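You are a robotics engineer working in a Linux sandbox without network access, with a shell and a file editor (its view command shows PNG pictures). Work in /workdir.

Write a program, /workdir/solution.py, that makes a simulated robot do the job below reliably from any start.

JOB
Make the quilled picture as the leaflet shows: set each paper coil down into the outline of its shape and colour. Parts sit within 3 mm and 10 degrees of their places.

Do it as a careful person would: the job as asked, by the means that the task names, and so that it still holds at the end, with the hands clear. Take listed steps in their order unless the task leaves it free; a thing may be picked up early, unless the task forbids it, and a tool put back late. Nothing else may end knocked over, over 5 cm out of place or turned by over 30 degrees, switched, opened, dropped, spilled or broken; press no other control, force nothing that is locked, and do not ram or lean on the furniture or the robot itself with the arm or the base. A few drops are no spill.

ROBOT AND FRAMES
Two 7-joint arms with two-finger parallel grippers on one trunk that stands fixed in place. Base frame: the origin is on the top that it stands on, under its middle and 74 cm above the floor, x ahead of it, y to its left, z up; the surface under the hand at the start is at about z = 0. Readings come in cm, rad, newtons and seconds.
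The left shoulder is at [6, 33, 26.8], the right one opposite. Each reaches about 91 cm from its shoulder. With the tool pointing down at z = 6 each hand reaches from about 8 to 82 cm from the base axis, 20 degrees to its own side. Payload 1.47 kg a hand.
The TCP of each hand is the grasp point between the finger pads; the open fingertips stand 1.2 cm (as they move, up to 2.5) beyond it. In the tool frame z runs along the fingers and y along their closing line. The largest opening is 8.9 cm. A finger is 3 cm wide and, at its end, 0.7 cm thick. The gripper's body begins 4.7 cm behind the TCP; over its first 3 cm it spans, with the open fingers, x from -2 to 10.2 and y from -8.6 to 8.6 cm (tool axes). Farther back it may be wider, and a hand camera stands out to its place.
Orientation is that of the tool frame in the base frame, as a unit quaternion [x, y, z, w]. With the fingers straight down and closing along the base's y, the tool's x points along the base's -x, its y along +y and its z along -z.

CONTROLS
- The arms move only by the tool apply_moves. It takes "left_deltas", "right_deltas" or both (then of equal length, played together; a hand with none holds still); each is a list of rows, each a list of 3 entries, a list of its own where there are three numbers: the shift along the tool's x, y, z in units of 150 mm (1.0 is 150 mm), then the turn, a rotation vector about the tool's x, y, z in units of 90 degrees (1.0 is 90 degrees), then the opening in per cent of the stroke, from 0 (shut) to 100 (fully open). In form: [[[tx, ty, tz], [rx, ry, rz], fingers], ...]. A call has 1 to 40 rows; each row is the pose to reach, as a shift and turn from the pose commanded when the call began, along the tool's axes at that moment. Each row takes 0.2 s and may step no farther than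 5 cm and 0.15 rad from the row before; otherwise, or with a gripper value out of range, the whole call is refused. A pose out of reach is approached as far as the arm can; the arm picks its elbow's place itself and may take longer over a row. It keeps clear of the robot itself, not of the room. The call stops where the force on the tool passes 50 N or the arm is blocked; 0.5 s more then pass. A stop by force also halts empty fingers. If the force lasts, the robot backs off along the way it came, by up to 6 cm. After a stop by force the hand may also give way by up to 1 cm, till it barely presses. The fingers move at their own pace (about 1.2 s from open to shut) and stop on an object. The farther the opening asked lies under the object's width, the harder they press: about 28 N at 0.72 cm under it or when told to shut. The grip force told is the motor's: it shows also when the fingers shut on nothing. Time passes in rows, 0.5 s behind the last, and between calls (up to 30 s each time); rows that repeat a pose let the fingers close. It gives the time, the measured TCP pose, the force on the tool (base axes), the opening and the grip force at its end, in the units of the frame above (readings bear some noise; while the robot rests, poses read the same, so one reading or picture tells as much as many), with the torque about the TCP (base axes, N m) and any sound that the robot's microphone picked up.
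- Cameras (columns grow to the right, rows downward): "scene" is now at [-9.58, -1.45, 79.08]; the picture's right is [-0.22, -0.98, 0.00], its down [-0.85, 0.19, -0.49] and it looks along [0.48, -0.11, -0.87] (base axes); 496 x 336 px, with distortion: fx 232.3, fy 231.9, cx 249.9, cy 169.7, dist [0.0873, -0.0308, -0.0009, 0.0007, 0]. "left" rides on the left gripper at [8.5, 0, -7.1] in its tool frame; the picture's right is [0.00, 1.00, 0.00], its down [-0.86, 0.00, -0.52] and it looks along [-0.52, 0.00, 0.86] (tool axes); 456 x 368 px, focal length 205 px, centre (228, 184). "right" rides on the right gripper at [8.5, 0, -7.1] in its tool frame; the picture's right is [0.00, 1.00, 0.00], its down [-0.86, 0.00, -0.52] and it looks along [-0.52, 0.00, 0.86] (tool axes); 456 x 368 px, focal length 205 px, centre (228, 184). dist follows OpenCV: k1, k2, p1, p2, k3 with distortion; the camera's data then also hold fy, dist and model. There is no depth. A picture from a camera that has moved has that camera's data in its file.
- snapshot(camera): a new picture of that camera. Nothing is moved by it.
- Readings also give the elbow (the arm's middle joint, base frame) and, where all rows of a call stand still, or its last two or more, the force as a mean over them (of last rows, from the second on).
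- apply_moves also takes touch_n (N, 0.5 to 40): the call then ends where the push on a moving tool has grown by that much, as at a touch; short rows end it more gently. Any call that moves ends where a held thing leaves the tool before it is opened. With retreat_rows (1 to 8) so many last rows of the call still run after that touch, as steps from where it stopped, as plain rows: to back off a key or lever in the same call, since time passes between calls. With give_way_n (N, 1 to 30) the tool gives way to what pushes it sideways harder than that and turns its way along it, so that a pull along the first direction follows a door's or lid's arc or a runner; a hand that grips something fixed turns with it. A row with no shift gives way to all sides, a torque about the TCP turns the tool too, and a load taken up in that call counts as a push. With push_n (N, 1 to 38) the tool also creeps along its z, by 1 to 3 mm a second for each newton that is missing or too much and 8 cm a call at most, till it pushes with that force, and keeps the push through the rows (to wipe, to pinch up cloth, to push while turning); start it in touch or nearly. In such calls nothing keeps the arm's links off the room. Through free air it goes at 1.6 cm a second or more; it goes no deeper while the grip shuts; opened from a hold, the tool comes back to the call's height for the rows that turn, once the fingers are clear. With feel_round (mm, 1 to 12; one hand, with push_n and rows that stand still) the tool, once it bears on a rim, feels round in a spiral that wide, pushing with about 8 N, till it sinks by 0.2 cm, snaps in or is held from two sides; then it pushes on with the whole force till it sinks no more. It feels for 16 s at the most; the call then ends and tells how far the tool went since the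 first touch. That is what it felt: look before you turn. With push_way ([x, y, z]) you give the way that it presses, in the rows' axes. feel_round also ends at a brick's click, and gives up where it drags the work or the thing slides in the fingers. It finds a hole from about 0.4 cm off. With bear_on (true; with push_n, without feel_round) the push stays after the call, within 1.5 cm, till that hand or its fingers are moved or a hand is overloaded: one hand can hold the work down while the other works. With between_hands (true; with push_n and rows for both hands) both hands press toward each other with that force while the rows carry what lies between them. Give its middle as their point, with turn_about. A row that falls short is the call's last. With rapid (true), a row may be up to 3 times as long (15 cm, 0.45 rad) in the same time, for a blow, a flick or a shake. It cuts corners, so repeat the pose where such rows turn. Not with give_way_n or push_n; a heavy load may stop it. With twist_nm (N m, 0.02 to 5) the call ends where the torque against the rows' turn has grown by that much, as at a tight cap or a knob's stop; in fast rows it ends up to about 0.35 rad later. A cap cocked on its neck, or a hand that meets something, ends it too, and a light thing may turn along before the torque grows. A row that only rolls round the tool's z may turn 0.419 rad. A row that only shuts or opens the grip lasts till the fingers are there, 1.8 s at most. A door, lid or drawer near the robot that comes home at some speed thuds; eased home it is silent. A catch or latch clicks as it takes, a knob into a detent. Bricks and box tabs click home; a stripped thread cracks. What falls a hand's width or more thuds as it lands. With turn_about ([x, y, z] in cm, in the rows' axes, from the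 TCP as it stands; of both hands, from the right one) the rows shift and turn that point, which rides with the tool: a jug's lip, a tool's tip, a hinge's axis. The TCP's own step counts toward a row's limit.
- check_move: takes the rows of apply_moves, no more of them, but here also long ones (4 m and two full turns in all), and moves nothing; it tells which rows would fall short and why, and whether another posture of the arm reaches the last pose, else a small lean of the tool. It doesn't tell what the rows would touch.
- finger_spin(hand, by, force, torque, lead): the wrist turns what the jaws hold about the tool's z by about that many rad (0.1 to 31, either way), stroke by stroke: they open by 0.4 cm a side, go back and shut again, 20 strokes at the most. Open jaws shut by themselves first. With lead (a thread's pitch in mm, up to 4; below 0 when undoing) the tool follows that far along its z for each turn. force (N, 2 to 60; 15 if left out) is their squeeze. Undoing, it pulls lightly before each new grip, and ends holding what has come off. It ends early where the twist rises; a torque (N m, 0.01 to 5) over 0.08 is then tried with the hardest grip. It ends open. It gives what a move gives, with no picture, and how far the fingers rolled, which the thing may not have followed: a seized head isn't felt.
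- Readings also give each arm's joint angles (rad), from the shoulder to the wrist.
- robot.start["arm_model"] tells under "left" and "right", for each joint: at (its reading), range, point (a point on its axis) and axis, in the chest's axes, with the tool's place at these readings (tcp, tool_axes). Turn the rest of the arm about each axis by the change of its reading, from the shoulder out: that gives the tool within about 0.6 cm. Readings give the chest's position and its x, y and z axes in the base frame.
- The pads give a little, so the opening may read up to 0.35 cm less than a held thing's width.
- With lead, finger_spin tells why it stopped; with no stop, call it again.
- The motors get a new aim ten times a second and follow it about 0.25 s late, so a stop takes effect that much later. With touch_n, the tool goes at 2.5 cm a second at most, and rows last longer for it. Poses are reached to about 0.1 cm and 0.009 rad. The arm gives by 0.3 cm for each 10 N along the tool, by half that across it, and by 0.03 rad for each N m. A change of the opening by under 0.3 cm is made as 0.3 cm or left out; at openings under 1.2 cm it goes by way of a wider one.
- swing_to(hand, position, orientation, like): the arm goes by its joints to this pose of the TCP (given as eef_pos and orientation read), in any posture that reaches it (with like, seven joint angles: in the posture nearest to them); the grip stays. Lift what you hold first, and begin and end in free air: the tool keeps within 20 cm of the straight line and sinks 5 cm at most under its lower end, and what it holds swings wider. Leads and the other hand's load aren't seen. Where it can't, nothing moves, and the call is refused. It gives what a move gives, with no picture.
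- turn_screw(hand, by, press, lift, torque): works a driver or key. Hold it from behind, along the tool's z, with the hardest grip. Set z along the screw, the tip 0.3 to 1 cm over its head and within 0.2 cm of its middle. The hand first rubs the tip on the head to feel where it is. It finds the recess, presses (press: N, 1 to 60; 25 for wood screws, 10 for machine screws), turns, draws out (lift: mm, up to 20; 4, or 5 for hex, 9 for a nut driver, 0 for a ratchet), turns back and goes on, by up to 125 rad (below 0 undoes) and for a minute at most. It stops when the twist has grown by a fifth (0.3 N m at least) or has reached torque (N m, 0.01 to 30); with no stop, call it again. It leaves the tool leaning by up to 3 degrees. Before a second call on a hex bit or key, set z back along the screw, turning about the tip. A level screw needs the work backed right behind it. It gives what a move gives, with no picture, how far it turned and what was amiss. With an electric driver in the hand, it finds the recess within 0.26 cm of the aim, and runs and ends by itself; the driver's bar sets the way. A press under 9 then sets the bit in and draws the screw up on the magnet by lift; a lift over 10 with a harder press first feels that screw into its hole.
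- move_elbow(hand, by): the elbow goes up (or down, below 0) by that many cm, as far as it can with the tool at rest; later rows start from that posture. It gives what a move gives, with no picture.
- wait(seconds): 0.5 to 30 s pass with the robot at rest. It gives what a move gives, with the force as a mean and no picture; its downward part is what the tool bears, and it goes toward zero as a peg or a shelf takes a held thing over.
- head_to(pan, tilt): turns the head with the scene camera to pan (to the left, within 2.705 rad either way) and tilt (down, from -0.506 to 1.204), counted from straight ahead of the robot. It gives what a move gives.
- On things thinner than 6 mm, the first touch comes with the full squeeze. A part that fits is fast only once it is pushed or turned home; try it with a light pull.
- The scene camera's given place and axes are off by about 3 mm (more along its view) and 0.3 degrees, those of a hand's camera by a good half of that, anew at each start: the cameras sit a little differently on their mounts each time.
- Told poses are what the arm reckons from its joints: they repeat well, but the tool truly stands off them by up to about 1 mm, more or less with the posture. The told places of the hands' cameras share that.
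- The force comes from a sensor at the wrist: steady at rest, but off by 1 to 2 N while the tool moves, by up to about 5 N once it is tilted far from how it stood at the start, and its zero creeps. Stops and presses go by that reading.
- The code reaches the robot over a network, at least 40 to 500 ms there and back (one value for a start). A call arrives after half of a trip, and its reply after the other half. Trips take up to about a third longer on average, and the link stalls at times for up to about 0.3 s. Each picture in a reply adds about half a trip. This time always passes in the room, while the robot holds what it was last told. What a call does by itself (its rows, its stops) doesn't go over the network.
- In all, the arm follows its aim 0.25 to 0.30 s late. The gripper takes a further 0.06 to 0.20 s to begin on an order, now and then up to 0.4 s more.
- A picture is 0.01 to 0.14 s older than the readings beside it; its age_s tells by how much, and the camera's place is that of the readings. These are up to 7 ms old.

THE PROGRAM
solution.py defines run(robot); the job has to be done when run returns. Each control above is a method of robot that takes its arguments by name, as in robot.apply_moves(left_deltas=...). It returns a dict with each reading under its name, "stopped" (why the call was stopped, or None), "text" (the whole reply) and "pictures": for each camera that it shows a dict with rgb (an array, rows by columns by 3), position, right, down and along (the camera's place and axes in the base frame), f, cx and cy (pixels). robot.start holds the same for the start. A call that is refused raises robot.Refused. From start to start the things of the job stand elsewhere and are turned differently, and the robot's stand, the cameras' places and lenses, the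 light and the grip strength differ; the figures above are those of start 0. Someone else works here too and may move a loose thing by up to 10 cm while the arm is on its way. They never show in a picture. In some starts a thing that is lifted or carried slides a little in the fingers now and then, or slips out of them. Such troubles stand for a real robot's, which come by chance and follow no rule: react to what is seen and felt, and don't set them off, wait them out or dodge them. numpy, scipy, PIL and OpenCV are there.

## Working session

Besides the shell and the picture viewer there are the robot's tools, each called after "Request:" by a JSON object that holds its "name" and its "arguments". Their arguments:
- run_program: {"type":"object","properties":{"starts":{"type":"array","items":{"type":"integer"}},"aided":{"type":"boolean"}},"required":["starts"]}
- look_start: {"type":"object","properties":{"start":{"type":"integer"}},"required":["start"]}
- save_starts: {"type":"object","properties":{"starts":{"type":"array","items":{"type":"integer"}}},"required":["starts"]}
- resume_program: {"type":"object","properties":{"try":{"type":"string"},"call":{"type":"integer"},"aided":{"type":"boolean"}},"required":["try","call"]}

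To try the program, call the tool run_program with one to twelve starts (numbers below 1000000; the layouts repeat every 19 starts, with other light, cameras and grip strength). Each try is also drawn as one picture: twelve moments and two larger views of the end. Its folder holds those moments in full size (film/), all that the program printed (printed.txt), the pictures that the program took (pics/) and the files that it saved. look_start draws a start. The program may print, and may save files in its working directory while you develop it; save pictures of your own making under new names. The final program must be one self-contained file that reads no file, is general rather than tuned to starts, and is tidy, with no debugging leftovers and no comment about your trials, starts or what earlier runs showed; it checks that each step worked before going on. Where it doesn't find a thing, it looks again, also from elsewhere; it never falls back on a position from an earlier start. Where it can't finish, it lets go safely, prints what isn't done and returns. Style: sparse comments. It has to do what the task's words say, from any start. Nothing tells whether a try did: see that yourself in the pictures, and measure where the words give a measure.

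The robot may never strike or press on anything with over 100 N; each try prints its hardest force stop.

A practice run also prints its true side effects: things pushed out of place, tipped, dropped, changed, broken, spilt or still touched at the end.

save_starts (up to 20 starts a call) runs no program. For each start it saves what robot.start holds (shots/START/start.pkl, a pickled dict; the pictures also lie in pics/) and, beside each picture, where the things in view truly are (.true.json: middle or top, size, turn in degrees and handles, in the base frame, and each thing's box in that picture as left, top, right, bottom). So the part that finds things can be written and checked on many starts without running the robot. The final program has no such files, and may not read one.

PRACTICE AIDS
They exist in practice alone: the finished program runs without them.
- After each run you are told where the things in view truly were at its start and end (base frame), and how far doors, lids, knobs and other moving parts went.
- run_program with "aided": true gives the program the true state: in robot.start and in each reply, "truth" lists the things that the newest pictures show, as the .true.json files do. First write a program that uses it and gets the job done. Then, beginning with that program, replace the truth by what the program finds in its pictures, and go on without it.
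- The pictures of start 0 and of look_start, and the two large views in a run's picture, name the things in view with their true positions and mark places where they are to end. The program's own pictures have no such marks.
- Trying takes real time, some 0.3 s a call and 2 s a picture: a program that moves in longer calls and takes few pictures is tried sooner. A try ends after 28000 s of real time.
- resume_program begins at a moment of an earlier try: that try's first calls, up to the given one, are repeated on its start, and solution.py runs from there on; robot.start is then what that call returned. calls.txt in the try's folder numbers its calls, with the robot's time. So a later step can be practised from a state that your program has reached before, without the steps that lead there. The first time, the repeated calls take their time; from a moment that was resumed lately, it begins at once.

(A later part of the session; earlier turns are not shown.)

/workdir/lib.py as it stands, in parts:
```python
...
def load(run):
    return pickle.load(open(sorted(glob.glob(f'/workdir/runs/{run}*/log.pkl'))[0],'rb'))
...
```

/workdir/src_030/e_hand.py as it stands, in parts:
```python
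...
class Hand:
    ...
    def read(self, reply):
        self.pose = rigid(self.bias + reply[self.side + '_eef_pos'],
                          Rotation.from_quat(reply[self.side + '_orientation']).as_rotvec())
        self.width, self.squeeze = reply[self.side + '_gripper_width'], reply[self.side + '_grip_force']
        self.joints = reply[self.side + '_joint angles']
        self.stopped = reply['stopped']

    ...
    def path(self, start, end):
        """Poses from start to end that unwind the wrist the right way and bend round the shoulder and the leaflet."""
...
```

```bash
cd /workdir && cat > ev.py <<'EOF'
import glob,os,json,numpy as np,pickle
ev=[]
for d in sorted(glob.glob('runs/03[01]_*')):
    fs=sorted(glob.glob(d+'/pics/*.json'),key=lambda f:int(os.path.basename(f).split('_')[0]))
    J=[json.load(open(f)) for f in fs]
    tcp=[]
    for j in J:
        R=np.array([j['right'],j['down'],j['along']]).T
        C=np.array([[0,1,0],[-0.857,0,-0.515],[-0.515,0,0.857]]).T
        T=R@C.T
        tcp.append(np.array(j['position'])-T@np.array([8.5,0,-7.1]))
    tcp=np.array(tcp)
    i=0;out=[]
    while i<len(fs)-2:
        if all(abs(tcp[i+k][2]-9.5)<0.35 for k in range(3)) and np.linalg.norm(tcp[i]-tcp[i+2])<1 and np.linalg.norm(tcp[i]-tcp[i+1])<1:
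            out.append(i); i+=3
        else: i+=1
    out=[i for i in out if i>14]
    T=open(d+'/calls.txt').read().split('\n')[-2].split()[1] if True else ''
    print(d[5:],len(fs),'pics',T,'s', [(os.path.basename(fs[i])[:-5],np.round(tcp[i][:2]).tolist(),'prev z %.1f'%tcp[i-1][2]) for i in out])
    ev+=[(d,fs[i-2],fs[i-1],fs[i],fs[i+1]) for i in out]
pickle.dump(ev,open('ev.pkl','wb'))
print(len(ev))
EOF
python3 ev.py
```

```text
030_start100 177 pics 749.9 s [('168_left', [48.0, 14.0], 'prev z 7.8'), ('175_left', [31.0, 16.0], 'prev z 9.4')]
030_start101 168 pics 662.6 s []
030_start102 154 pics 583.5 s [('196_left', [48.0, 5.0], 'prev z 7.7')]
030_start103 152 pics 618.1 s []
030_start104 156 pics 692.0 s []
030_start105 168 pics 813.0 s [('039_left', [33.0, 22.0], 'prev z 7.8')]
030_start106 157 pics 550.4 s [('128_right', [37.0, -43.0], 'prev z 7.7'), ('208_right', [35.0, -28.0], 'prev z 7.8')]
030_start107 165 pics 704.6 s [('347_right', [28.0, -27.0], 'prev z 6.8'), ('355_right', [29.0, -28.0], 'prev z 9.4')]
030_start108 152 pics 699.1 s []
030_start109 144 pics 551.8 s [('112_right', [49.0, -2.0], 'prev z 7.8')]
030_start110 172 pics 686.0 s [('037_left', [38.0, 30.0], 'prev z 7.7')]
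030_start111 155 pics 580.9 s []
031_start112 146 pics 487.8 s []
031_start113 154 pics 549.9 s []
031_start114 164 pics 626.5 s []
031_start115 168 pics 581.8 s [('361_right', [23.0, -13.0], 'prev z 7.8')]
031_start116 155 pics 574.7 s []
031_start117 177 pics 614.7 s []
031_start118 164 pics 636.6 s []
031_start2001 160 pics 644.5 s []
031_start30002 159 pics 589.4 s []
031_start400003 159 pics 581.2 s [('039_left', [38.0, 30.0], 'prev z 7.8')]
031_start555555 173 pics 685.6 s [('039_left', [38.0, 27.0], 'prev z 7.7'), ('067_left', [36.0, 26.0], 'prev z 7.8')]
031_start987654 170 pics 589.9 s []
14
```

```bash
cd /workdir && python3 - <<'EOF'
import pickle,cv2,numpy as np,os
ev=pickle.load(open('ev.pkl','rb'))
def tile(f,t):
    im=cv2.imread(f[:-4]+'png'); im=cv2.resize(im,(380,306),interpolation=cv2.INTER_AREA)
    cv2.putText(im,t,(3,14),0,0.5,(0,255,255),1); return im
for n,part in enumerate((ev[:5],ev[5:10],ev[10:])):
    rows=[np.hstack([tile(f,e[0].split('start')[1]+' '+os.path.basename(f)[:-5]) for f in e[1:5]]) for e in part]
    cv2.imwrite('v/e%d.png'%n,np.vstack(rows))
EOF
```

```text
(no output)
```

View /workdir/v/e0.png

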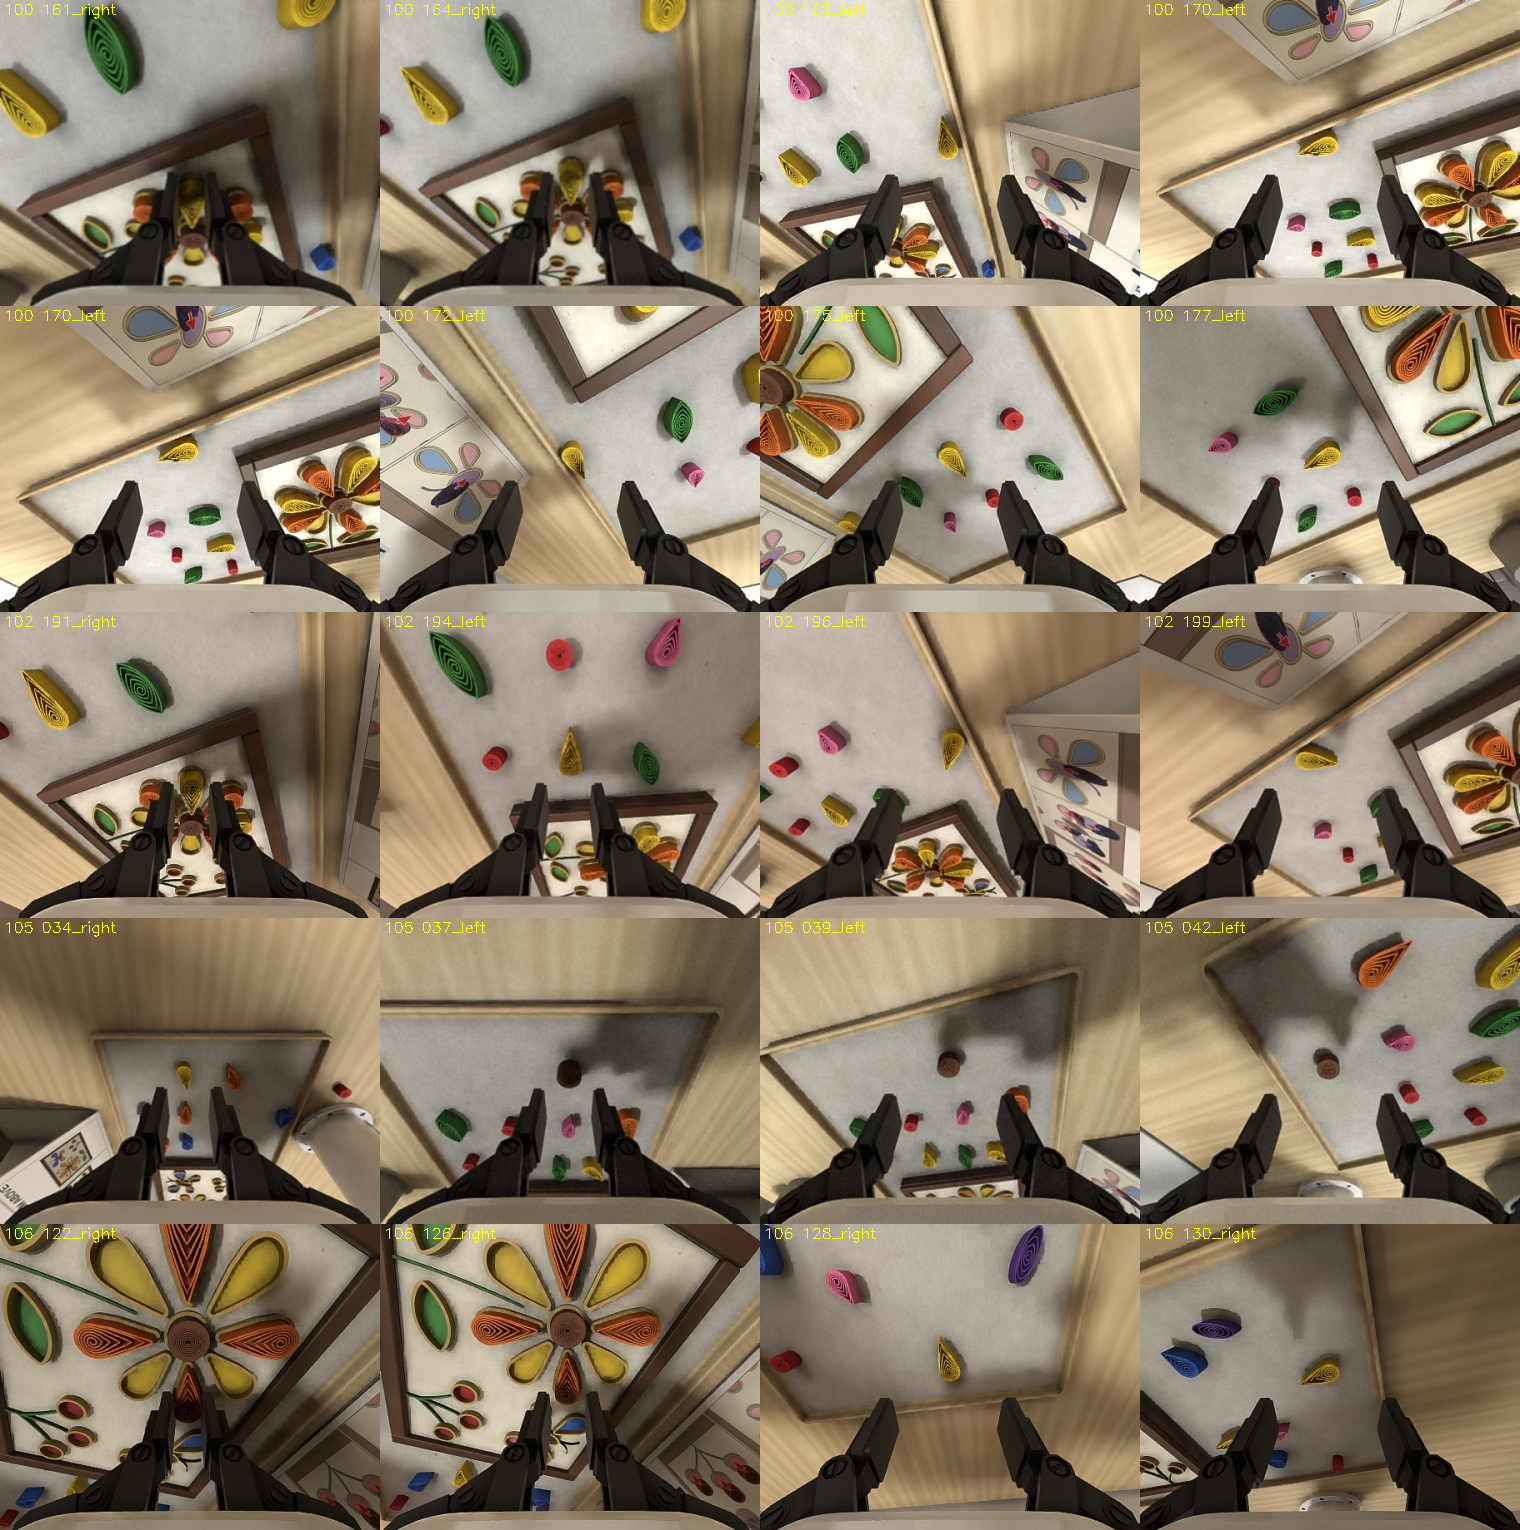

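View /workdir/v/e1.png

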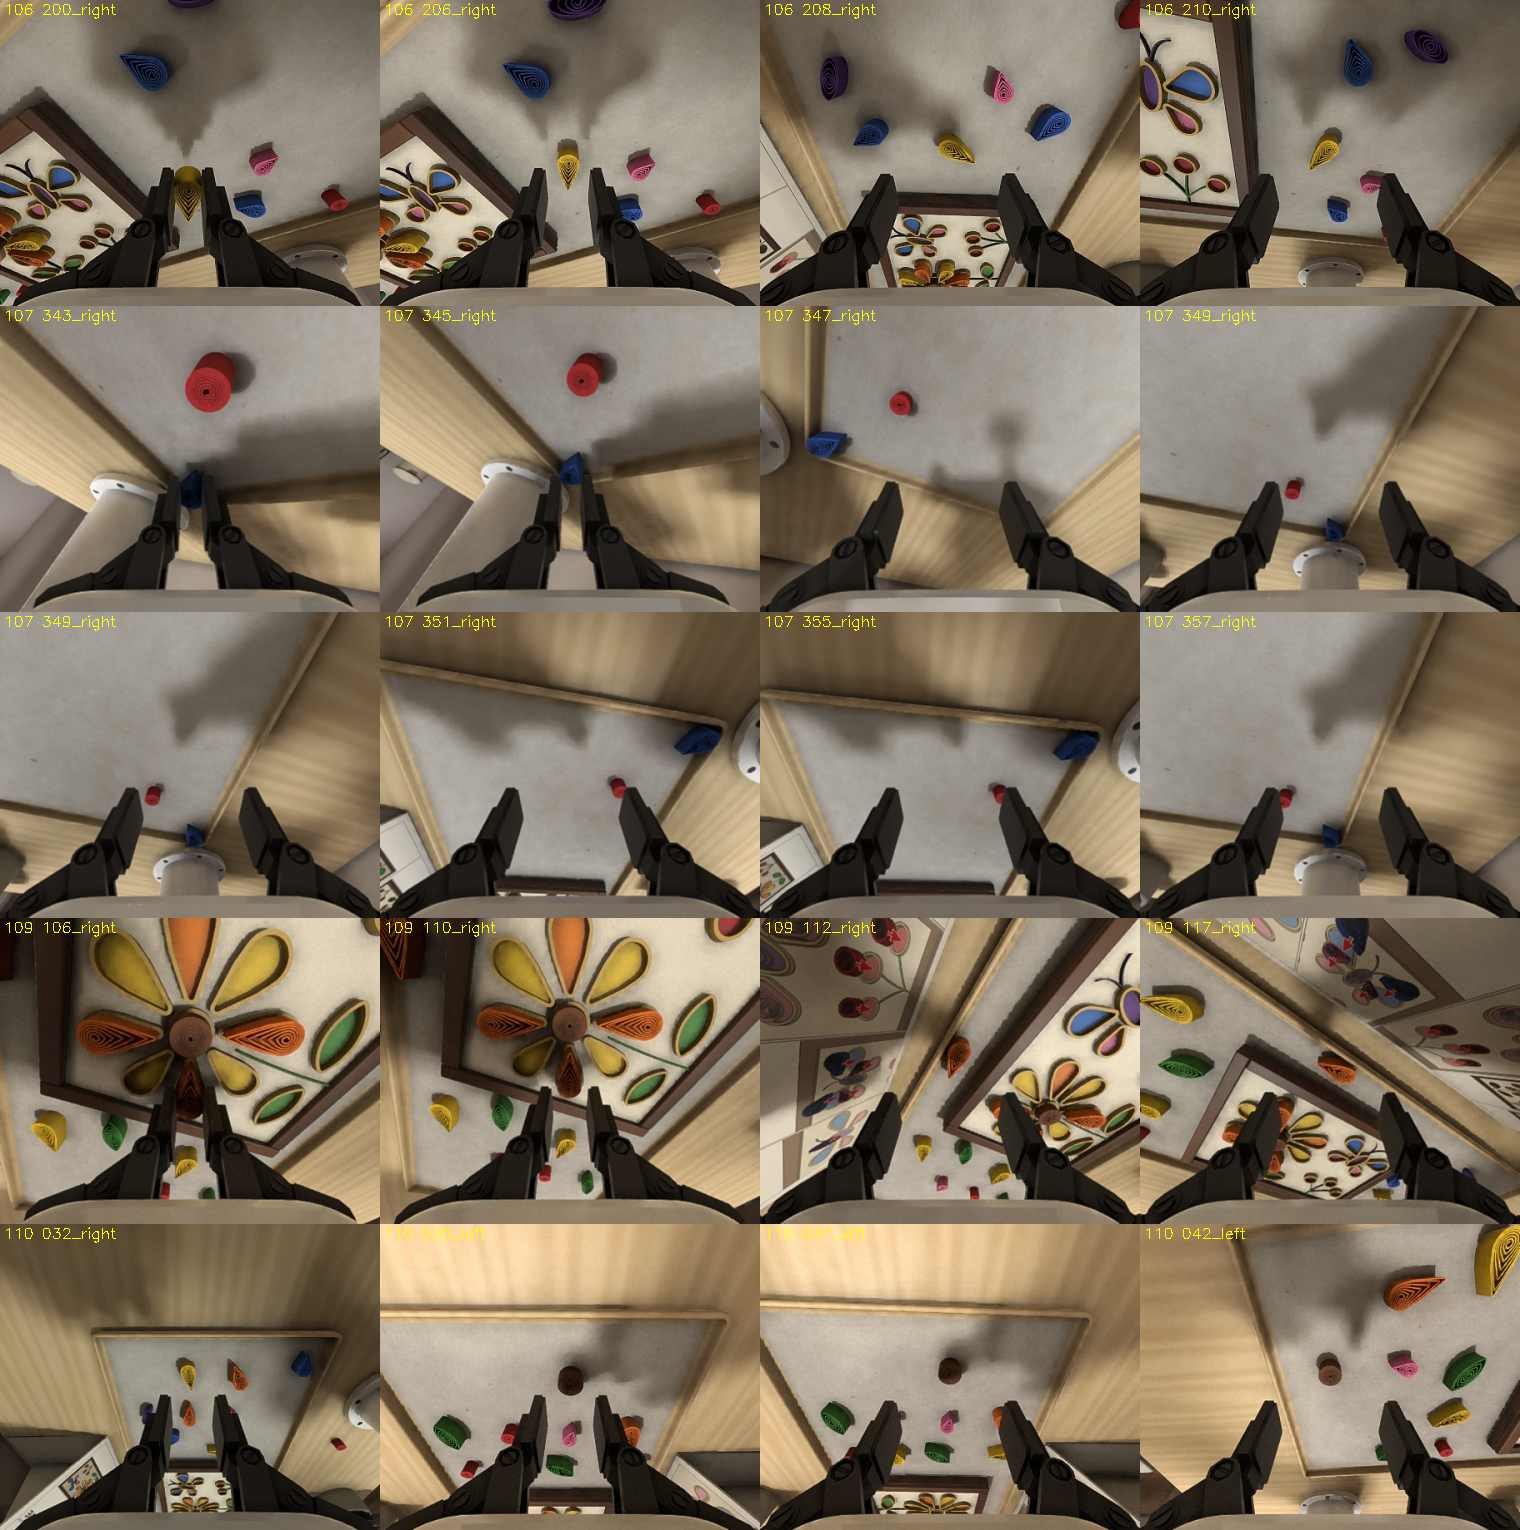

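View /workdir/v/e2.png

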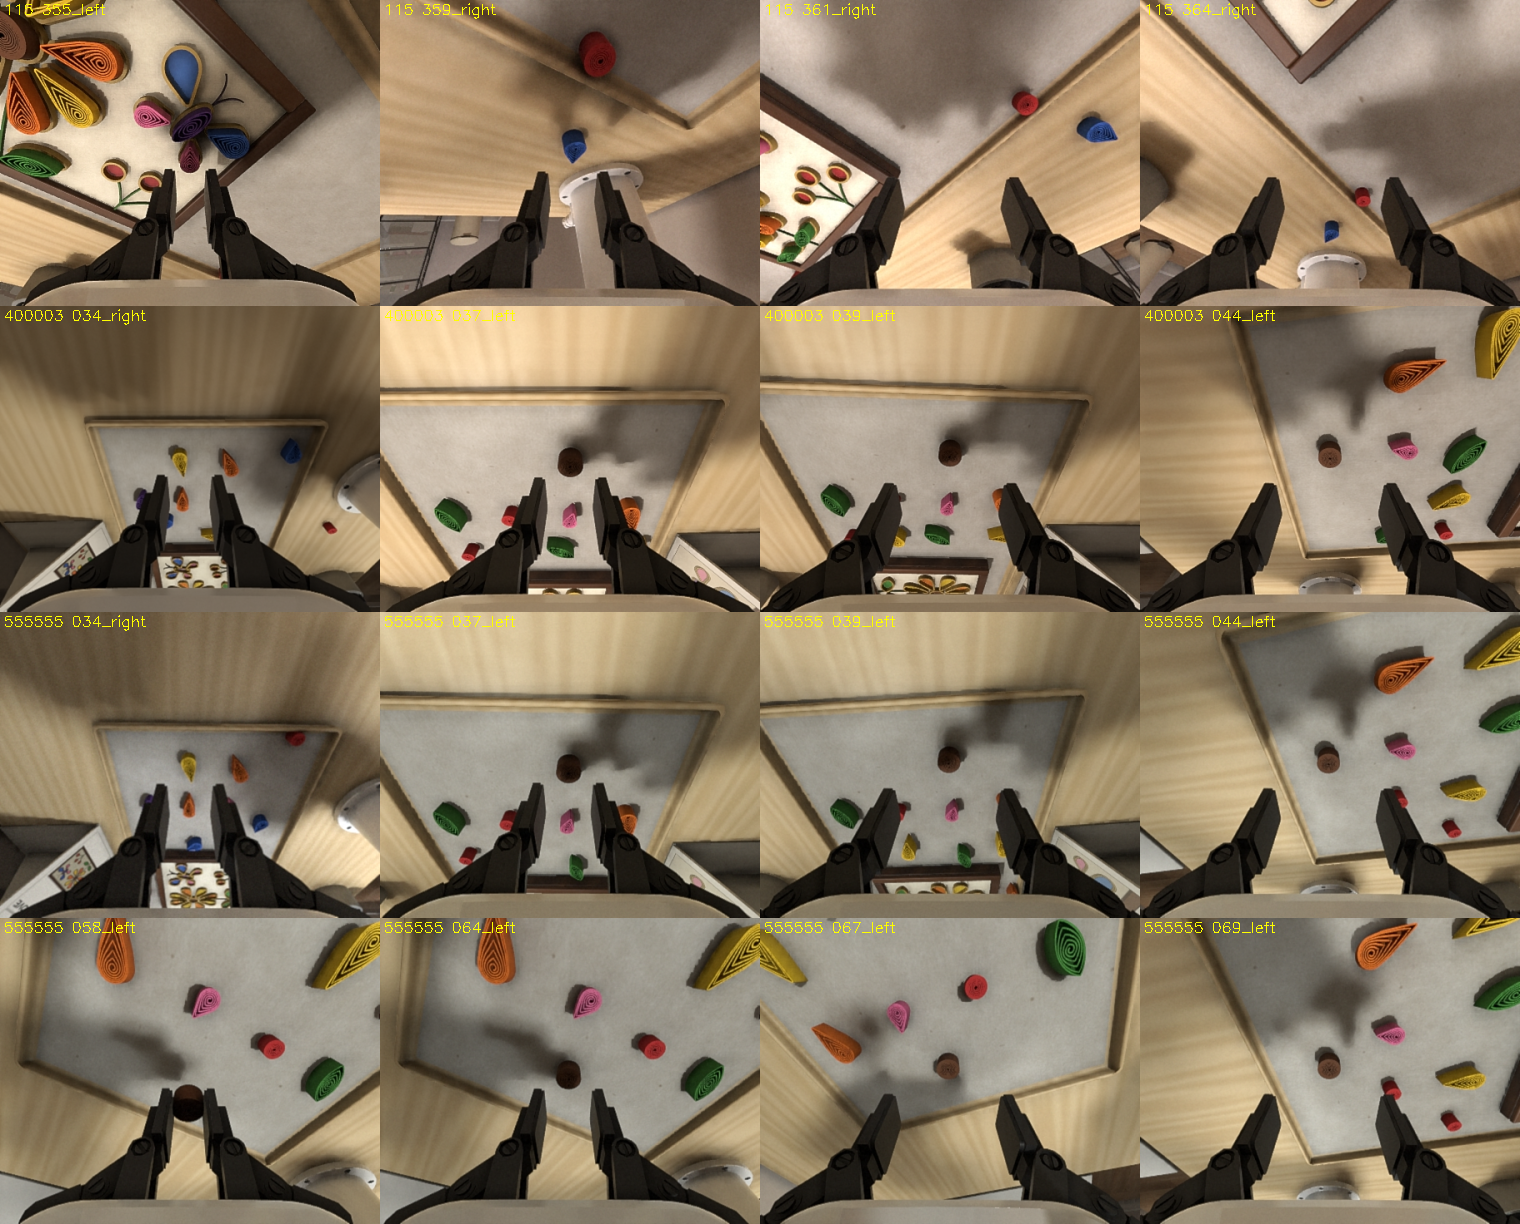

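```bash
cd /workdir && cat > ev2.py <<'EOF'
import glob,os,json,numpy as np,pickle
ev=[];tot=0
for d in sorted(glob.glob('runs/03[01]_*')):
    fs=sorted(glob.glob(d+'/pics/*.json'),key=lambda f:int(os.path.basename(f).split('_')[0]))
    fs=[f for f in fs if 'scene' not in f and not os.path.basename(f).startswith('000')]
    J=[json.load(open(f)) for f in fs]; N=[int(os.path.basename(f).split('_')[0]) for f in fs]
    tcp=[]
    for j in J:
        R=np.array([j['right'],j['down'],j['along']]).T
        C=np.array([[0,1,0],[-0.857,0,-0.515],[-0.515,0,0.857]]).T
        tcp.append(np.array(j['position'])-R@C.T@np.array([8.5,0,-7.1]))
    tcp=np.array(tcp); z=tcp[:,2]
    picks=[i for i in range(len(fs)-1) if z[i]<4.7 and N[i+1]-N[i]<=3 and z[i+1]-z[i]>2]
    low=[i for i in range(len(fs)) if z[i]<6.2 and i not in picks]
    s=''
    for a,b in zip(picks,picks[1:]+[len(fs)]):
        seats=[i for i in low if a<i<b]
        if not seats:
            ev.append((d,'no seat',fs[a:b],z[a:b])); s+='o'
        else: s+=str(len(seats))
    print(d[5:],len(picks),s,np.round(z[low].min(),1),np.round(z[low].max(),1))
pickle.dump(ev,open('ev2.pkl','wb')); print(len(ev))
for e in ev: print(e[0][9:],[(os.path.basename(f)[:5],round(float(q),1)) for f,q in zip(e[2],e[3])][:10])
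EOF
python3 ev2.py
```

```text
030_start100 27 1111111o1o11o1o1111o111o111 5.3 5.7
030_start101 26 1111111111111o11111o1o11o1 5.3 5.4
030_start102 23 1o111o111111o11111111o1 5.3 5.7
030_start103 23 1111111111o11111o11o1o1 5.2 5.8
030_start104 24 1111111111o1o1111o11o1o1 5.3 5.7
030_start105 25 o11111111o1111111o1o111o1 5.3 5.4
030_start106 23 11111111oo1111111o111o1 5.3 5.7
030_start107 25 1111111111o11111oo1o1o1o1 5.3 5.4
030_start108 23 111111111111o11111111o1 5.3 5.5
030_start109 21 1111o11111111111o1111 5.3 5.4
030_start110 27 o1111o1111oo1o1o11111o111o1 5.3 5.4
030_start111 24 1111o111111o1111o1o111o1 5.3 5.7
031_start112 22 1111o1111o1111111111o1 5.3 5.4
031_start113 23 111oo111111111o111o1111 5.3 5.5
031_start114 26 11o111o111oo1111111oo111o1 5.3 5.7
031_start115 26 11111111o11ooo11111o11o1o1 5.3 5.8
031_start116 24 1111o111111o1111o1o111o1 5.2 5.8
031_start117 27 1111o1111111o11111111o1o111 5.3 5.4
031_start118 26 1111o1111111o11111o1o1o1o1 5.3 5.8
031_start2001 24 111111o1111o1111o1o111o1 5.3 5.4
031_start30002 23 1111111111o11111o11o1o1 5.3 5.7
031_start400003 24 o11111111o11o11111o111o1 5.3 5.8
031_start555555 26 oo111111o111o1o11111o11o11 5.3 5.7
031_start987654 27 1o111111111o1o1o11111o111o1 5.3 5.7
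118
start100 [('185_l', 3.8), ('187_l', 7.7), ('189_l', 7.7), ('195_l', 7.9)]
start100 [('215_l', 4.1), ('217_l', 7.8), ('219_l', 8.0), ('225_l', 7.8)]
start100 [('262_l', 3.7), ('264_l', 7.7), ('267_l', 7.8), ('272_l', 7.8)]
start100 [('293_r', 3.8), ('295_r', 7.7), ('297_r', 7.8), ('302_r', 7.8), ('304_r', 7.9), ('310_r', 7.8)]
start100 [('385_r', 4.0), ('387_r', 7.8), ('389_r', 8.1), ('396_r', 7.8)]
start100 [('453_r', 3.7), ('455_r', 7.8), ('457_r', 7.8), ('464_r', 7.8)]
start101 [('280_l', 3.7), ('282_l', 7.8), ('284_l', 7.7), ('289_l', 7.8)]
start101 [('383_r', 3.2), ('385_r', 7.8), ('387_r', 7.7), ('394_r', 7.7)]
start101 [('417_l', 3.8), ('419_l', 7.7), ('421_l', 7.8), ('423_l', 7.9), ('428_l', 7.7)]
start101 [('466_r', 3.2), ('468_r', 7.8), ('471_r', 7.8), ('478_r', 7.8)]
start102 [('059_l', 3.8), ('061_l', 7.8), ('063_l', 7.7), ('069_l', 7.8)]
start102 [('130_r', 3.7), ('132_r', 7.7), ('134_r', 7.8), ('140_r', 7.7)]
start102 [('257_l', 3.8), ('259_l', 7.8), ('262_l', 7.8), ('264_l', 7.9), ('269_l', 7.7)]
start102 [('407_r', 3.3), ('409_r', 7.7), ('412_r', 7.7), ('419_r', 7.7)]
start103 [('224_l', 3.6), ('226_l', 7.7), ('228_l', 7.7), ('234_l', 7.7)]
start103 [('341_r', 3.7), ('343_r', 7.8), ('345_r', 7.7), ('351_r', 7.7)]
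start103 [('389_l', 3.7), ('391_l', 7.8), ('393_l', 7.7), ('399_l', 7.7)]
start103 [('428_r', 3.2), ('430_r', 7.7), ('432_r', 7.9), ('437_r', 7.7)]
start104 [('231_l', 3.6), ('233_l', 7.7), ('235_l', 7.7), ('241_l', 7.7)]
start104 [('262_r', 3.7), ('264_r', 7.7), ('266_r', 7.7), ('272_r', 7.8), ('274_r', 7.7), ('279_r', 7.8)]
start104 [('356_r', 3.6), ('358_r', 7.8), ('360_r', 7.7), ('365_r', 7.8)]
start104 [('407_l', 3.8), ('410_l', 7.7), ('412_l', 7.7), ('418_l', 7.7)]
start104 [('441_r', 3.6), ('443_r', 7.8), ('445_r', 7.7), ('450_r', 7.7)]
start105 [('054_l', 3.8), ('056_l', 7.8), ('059_l', 7.7), ('066_l', 7.8)]
start105 [('223_r', 3.6), ('225_r', 7.8), ('227_r', 7.7), ('232_r', 7.7)]
start105 [('365_r', 3.7), ('368_r', 7.8), ('370_r', 7.7), ('376_r', 7.8)]
start105 [('398_r', 3.9), ('400_r', 7.7), ('403_r', 7.9), ('410_r', 7.7)]
start105 [('470_r', 3.3), ('472_r', 7.8), ('475_r', 7.8), ('482_r', 7.7)]
start106 [('196_r', 3.7), ('198_r', 7.8), ('200_r', 7.7), ('206_r', 7.8), ('208_r', 9.5), ('210_r', 9.4), ('212_r', 9.5), ('215_r', 7.8)]
start106 [('218_r', 3.7), ('220_r', 7.8), ('222_r', 7.8), ('228_r', 7.7)]
start106 [('359_r', 3.6), ('361_r', 7.8), ('364_r', 7.7), ('370_r', 7.8)]
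start106 [('426_r', 3.7), ('428_r', 7.8), ('430_r', 7.7), ('436_r', 7.7)]
start107 [('230_l', 3.7), ('232_l', 7.8), ('235_l', 7.7), ('242_l', 7.8)]
start107 [('343_r', 4.1), ('345_r', 6.8), ('347_r', 9.5), ('349_r', 9.5), ('351_r', 9.4), ('355_r', 9.5), ('357_r', 9.5), ('360_r', 9.4), ('363_r', 7.8), ('369_r', 7.8)]
start107 [('373_r', 4.2), ('375_r', 7.8), ('379_r', 8.3), ('385_r', 7.7)]
start107 [('407_r', 3.7), ('409_r', 7.8), ('411_r', 7.7), ('418_r', 7.7)]
start107 [('441_l', 3.7), ('443_l', 7.8), ('445_l', 7.7), ('451_l', 7.7)]
start107 [('473_l', 3.6), ('475_l', 7.8), ('477_l', 7.8), ('483_l', 7.8)]
start108 [('258_l', 3.7), ('260_l', 7.8), ('262_l', 7.7), ('268_l', 7.8)]
start108 [('408_r', 3.3), ('410_r', 7.8), ('413_r', 7.7), ('420_r', 7.7)]
start109 [('125_r', 4.1), ('127_r', 7.7), ('130_r', 8.0), ('136_r', 7.8)]
start109 [('337_r', 3.6), ('339_r', 7.7), ('341_r', 7.7), ('348_r', 7.7)]
start110 [('051_l', 3.7), ('053_l', 7.8), ('056_l', 7.7), ('062_l', 7.7)]
start110 [('139_r', 4.1), ('141_r', 7.7), ('143_r', 8.2), ('146_r', 8.2), ('151_r', 7.8)]
start110 [('222_l', 3.7), ('224_l', 7.7), ('227_l', 7.8), ('232_l', 7.7)]
start110 [('235_l', 3.8), ('238_l', 7.7), ('240_l', 7.8), ('245_l', 7.8), ('247_l', 7.8), ('253_l', 7.7)]
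start110 [('272_l', 3.8), ('274_l', 7.8), ('276_l', 7.8), ('279_l', 7.8), ('284_l', 7.8)]
start110 [('305_l', 3.7), ('307_l', 7.8), ('309_l', 7.7), ('315_l', 7.7)]
start110 [('402_r', 4.0), ('405_r', 7.8), ('407_r', 7.8), ('413_r', 7.8)]
start110 [('469_r', 3.3), ('471_r', 7.7), ('474_r', 7.8), ('480_r', 7.8)]
start111 [('114_r', 3.7), ('116_r', 7.7), ('118_r', 7.7), ('124_r', 7.7)]
start111 [('233_l', 3.7), ('235_l', 7.7), ('238_l', 7.7), ('243_l', 7.7)]
start111 [('332_r', 3.7), ('334_r', 7.8), ('336_r', 7.7), ('343_r', 7.7)]
start111 [('365_r', 3.7), ('367_r', 7.8), ('369_r', 7.7), ('375_r', 7.7)]
start111 [('435_r', 3.8), ('437_r', 7.8), ('439_r', 7.7), ('446_r', 7.7)]
start112 [('115_r', 4.0), ('117_r', 7.7), ('119_r', 8.1), ('125_r', 7.7)]
start112 [('199_l', 4.1), ('201_l', 7.7), ('204_l', 8.1), ('206_l', 8.1), ('211_l', 7.8)]
start112 [('384_r', 3.8), ('386_r', 7.8), ('388_r', 7.7), ('395_r', 7.7)]
start113 [('098_r', 3.7), ('100_r', 7.8), ('105_r', 7.4), ('107_r', 7.8), ('113_r', 7.7)]
start113 [('117_r', 3.8), ('119_r', 7.8), ('121_r', 7.7), ('127_r', 7.7)]
start113 [('287_r', 3.8), ('290_r', 7.7), ('292_r', 7.9), ('294_r', 7.8), ('299_r', 7.8)]
start113 [('365_r', 4.1), ('367_r', 7.7), ('369_r', 8.2), ('376_r', 7.7)]
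start114 [('080_r', 3.8), ('083_r', 7.7), ('085_r', 7.6), ('088_r', 7.9), ('095_r', 7.7)]
start114 [('156_r', 3.7), ('158_r', 7.8), ('160_r', 7.7), ('163_r', 7.8), ('168_r', 7.7)]
start114 [('226_r', 4.1), ('228_r', 7.8), ('230_r', 8.0), ('236_r', 7.7)]
start114 [('239_r', 3.8), ('241_r', 7.7), ('243_r', 7.6), ('245_r', 7.8), ('251_r', 7.7)]
start114 [('379_r', 3.6), ('381_r', 7.7), ('383_r', 7.8), ('389_r', 7.8), ('392_r', 7.8)]
start114 [('397_r', 3.7), ('399_r', 7.8), ('401_r', 7.8), ('407_r', 7.7)]
start114 [('463_r', 3.9), ('465_r', 7.7), ('467_r', 8.0), ('473_r', 7.8)]
start115 [('187_l', 3.7), ('190_l', 7.7), ('192_l', 7.8), ('197_l', 7.7)]
start115 [('235_l', 3.7), ('237_l', 7.8), ('239_l', 7.8), ('245_l', 7.7)]
start115 [('248_l', 3.8), ('250_l', 7.8), ('253_l', 7.7), ('255_l', 7.7), ('260_l', 7.7)]
start115 [('263_l', 3.7), ('266_l', 7.8), ('268_l', 7.8), ('270_l', 7.8), ('275_l', 7.7)]
start115 [('375_r', 3.4), ('377_r', 7.8), ('380_r', 7.9), ('386_r', 7.8)]
start115 [('429_l', 3.7), ('431_l', 7.8), ('433_l', 7.7), ('439_l', 7.8)]
start115 [('462_r', 3.6), ('464_r', 7.8), ('466_r', 7.7), ('472_r', 7.7)]
start116 [('125_r', 3.7), ('127_r', 7.7), ('130_r', 7.8), ('136_r', 7.7)]
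start116 [('247_l', 3.6), ('249_l', 7.7), ('251_l', 7.8), ('257_l', 7.8)]
start116 [('330_r', 3.7), ('332_r', 7.8), ('334_r', 7.7), ('341_r', 7.7)]
start116 [('363_r', 3.7), ('365_r', 7.8), ('367_r', 7.7), ('373_r', 7.8)]
start116 [('438_r', 3.3), ('440_r', 7.9), ('443_r', 7.7), ('450_r', 7.7)]
start117 [('110_r', 4.1), ('112_r', 7.8), ('117_r', 8.1), ('123_r', 7.8)]
start117 [('260_l', 3.7), ('262_l', 7.7), ('264_l', 7.7), ('270_l', 7.8)]
start117 [('412_l', 3.8), ('414_l', 7.7), ('416_l', 7.8), ('422_l', 7.7)]
start117 [('446_r', 3.2), ('448_r', 7.8), ('450_r', 7.8), ('455_r', 7.8)]
start118 [('117_r', 3.6), ('119_r', 7.8), ('121_r', 7.8), ('128_r', 7.8)]
start118 [('265_l', 3.8), ('267_l', 7.7), ('269_l', 8.1), ('276_l', 7.7)]
start118 [('373_r', 3.6), ('375_r', 7.9), ('377_r', 7.7), ('383_r', 7.7)]
start118 [('405_r', 3.1), ('407_r', 7.8), ('409_r', 7.7), ('416_r', 7.7)]
start118 [('439_l', 3.8), ('441_l', 7.8), ('443_l', 7.8), ('449_l', 7.7)]
start118 [('471_l', 3.7), ('473_l', 7.8), ('475_l', 7.7), ('481_l', 7.7)]
start2001 [('158_r', 3.7), ('160_r', 7.8), ('162_r', 7.8), ('168_r', 7.7)]
start2001 [('241_l', 3.7), ('243_l', 7.7), ('245_l', 7.7), ('251_l', 7.8)]
start2001 [('326_l', 3.7), ('328_l', 7.8), ('330_l', 7.7), ('333_l', 7.8), ('338_l', 7.7)]
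start2001 [('360_r', 3.1), ('362_r', 7.8), ('364_r', 7.7), ('371_r', 7.7)]
start2001 [('444_r', 3.2), ('446_r', 7.8), ('449_r', 7.8), ('456_r', 7.6)]
start30002 [('251_l', 3.6), ('254_l', 7.7), ('256_l', 7.8), ('261_l', 7.8)]
start30002 [('360_r', 3.2), ('362_r', 7.8), ('366_r', 7.8), ('371_r', 7.7)]
start30002 [('409_l', 3.8), ('411_l', 7.8), ('413_l', 7.8), ('419_l', 7.7)]
start30002 [('442_r', 3.6), ('444_r', 7.8), ('447_r', 7.8), ('452_r', 7.7)]
start400003 [('053_l', 3.8), ('055_l', 7.8), ('058_l', 7.8), ('064_l', 7.8)]
start400003 [('211_l', 3.6), ('213_l', 7.8), ('215_l', 7.7), ('221_l', 7.7)]
start400003 [('264_l', 3.7), ('266_l', 7.7), ('268_l', 7.7), ('274_l', 7.8)]
start400003 [('367_r', 3.9), ('370_r', 7.8), ('372_r', 7.9), ('378_r', 7.7)]
start400003 [('439_r', 3.3), ('441_r', 7.8), ('444_r', 7.8), ('451_r', 7.7)]
start555555 [('053_l', 3.7), ('055_l', 7.8), ('058_l', 7.7), ('064_l', 7.8), ('067_l', 9.5), ('069_l', 9.4), ('072_l', 9.5), ('074_l', 7.8)]
start555555 [('078_l', 3.8), ('080_l', 7.7), ('083_l', 7.9), ('089_l', 7.8)]
start555555 [('199_r', 3.7), ('202_r', 7.7), ('204_r', 7.7), ('206_r', 7.8), ('212_r', 7.8)]
start555555 [('272_l', 3.7), ('275_l', 7.8), ('277_l', 7.7), ('279_l', 7.8), ('284_l', 7.8)]
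start555555 [('304_l', 3.7), ('306_l', 7.8), ('308_l', 7.7), ('310_l', 7.8), ('315_l', 7.7)]
start555555 [('410_r', 3.6), ('412_r', 7.7), ('414_r', 7.8), ('421_r', 7.7)]
start555555 [('457_l', 3.7), ('459_l', 7.8), ('462_l', 7.7), ('467_l', 7.7)]
start987654 [('060_l', 3.7), ('063_l', 7.8), ('065_l', 7.6), ('068_l', 7.7), ('074_l', 7.7)]
start987654 [('244_l', 3.7), ('246_l', 7.7), ('248_l', 7.8), ('256_l', 7.7)]
start987654 [('275_l', 3.7), ('277_l', 7.8), ('280_l', 7.7), ('282_l', 7.8), ('287_l', 7.7)]
start987654 [('308_l', 3.7), ('310_l', 7.8), ('312_l', 7.8), ('318_l', 7.7)]
start987654 [('405_r', 4.0), ('407_r', 7.7), ('410_r', 8.1), ('416_r', 7.8)]
start987654 [('471_r', 3.3), ('473_r', 7.8), ('477_r', 7.7), ('483_r', 7.8)]
```

```bash
cd /workdir && python3 - <<'EOF'
import pickle,cv2,numpy as np,os
ev=pickle.load(open('ev2.pkl','rb'))
tiles=[]
for d,_,fs,z in ev:
    N=[int(os.path.basename(f).split('_')[0]) for f in fs]
    k=max([i for i in range(1,len(fs)-1) if N[i+1]-N[i]>=5 and z[i]<8.6] or [1])
    im=cv2.imread(fs[k][:-4]+'png')[175:290,178:278]
    im=np.clip((im/255.)**0.6*255,0,255).astype(np.uint8)
    cv2.putText(im,d.split('start')[1]+' %d'%N[k],(1,10),0,0.33,(0,255,255),1); tiles.append(im)
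while len(tiles)%15: tiles.append(np.zeros_like(tiles[0]))
cv2.imwrite('v/a.png',np.vstack([np.hstack(tiles[i:i+15]) for i in range(0,len(tiles),15)]))
EOF
cmp solution.py final_030.py && cmp solution.py runs/031_start987654/solution.py && cmp solution.py runs/030_start100/solution.py && echo unchanged
```

```text
unchanged
```

View /workdir/v/a.png

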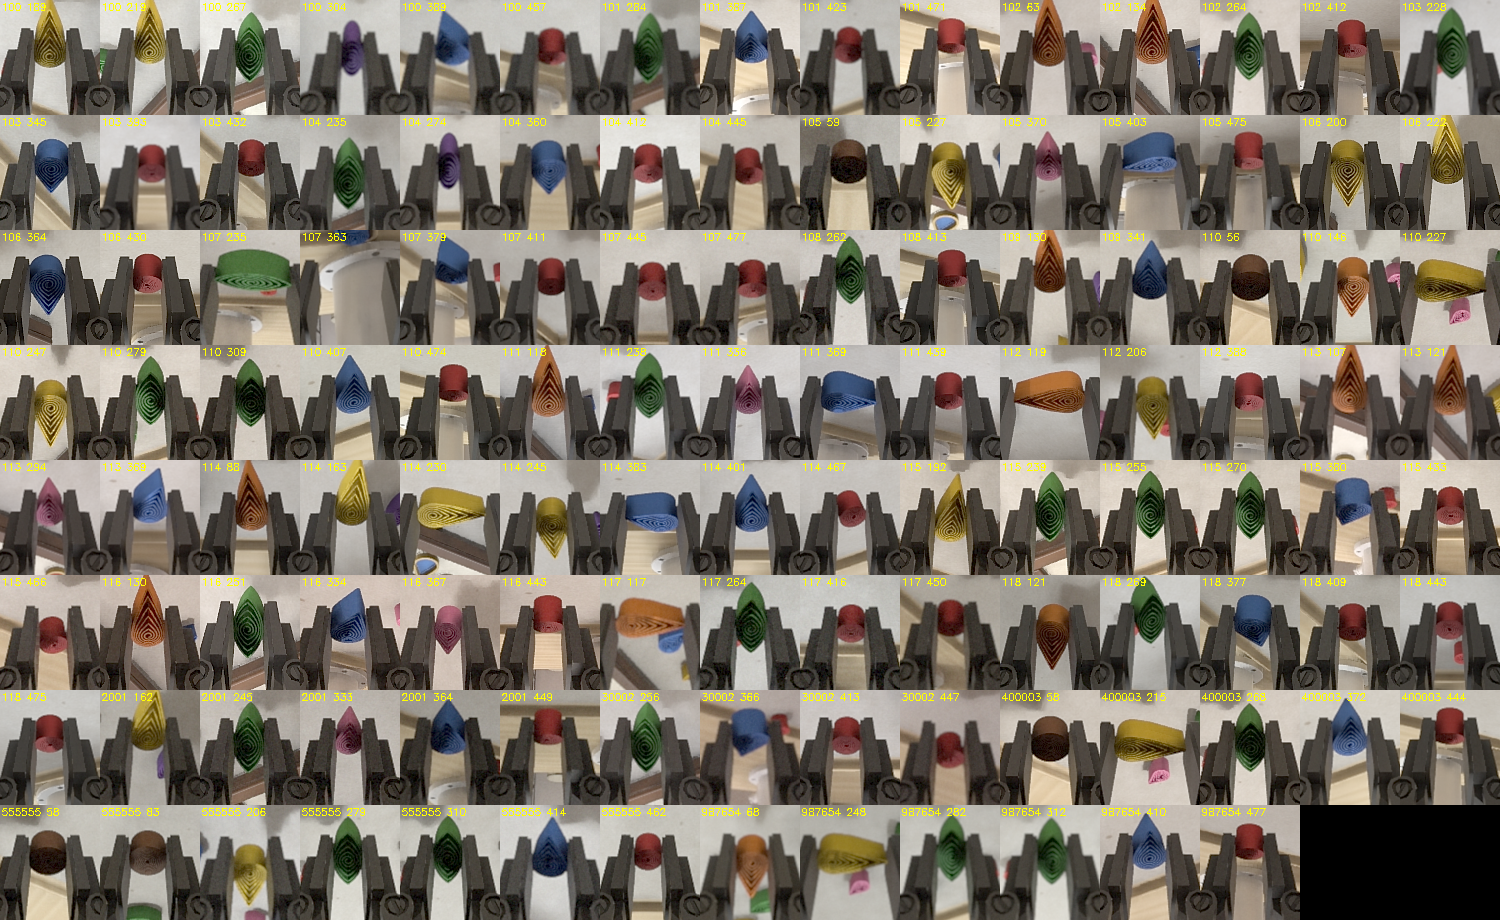

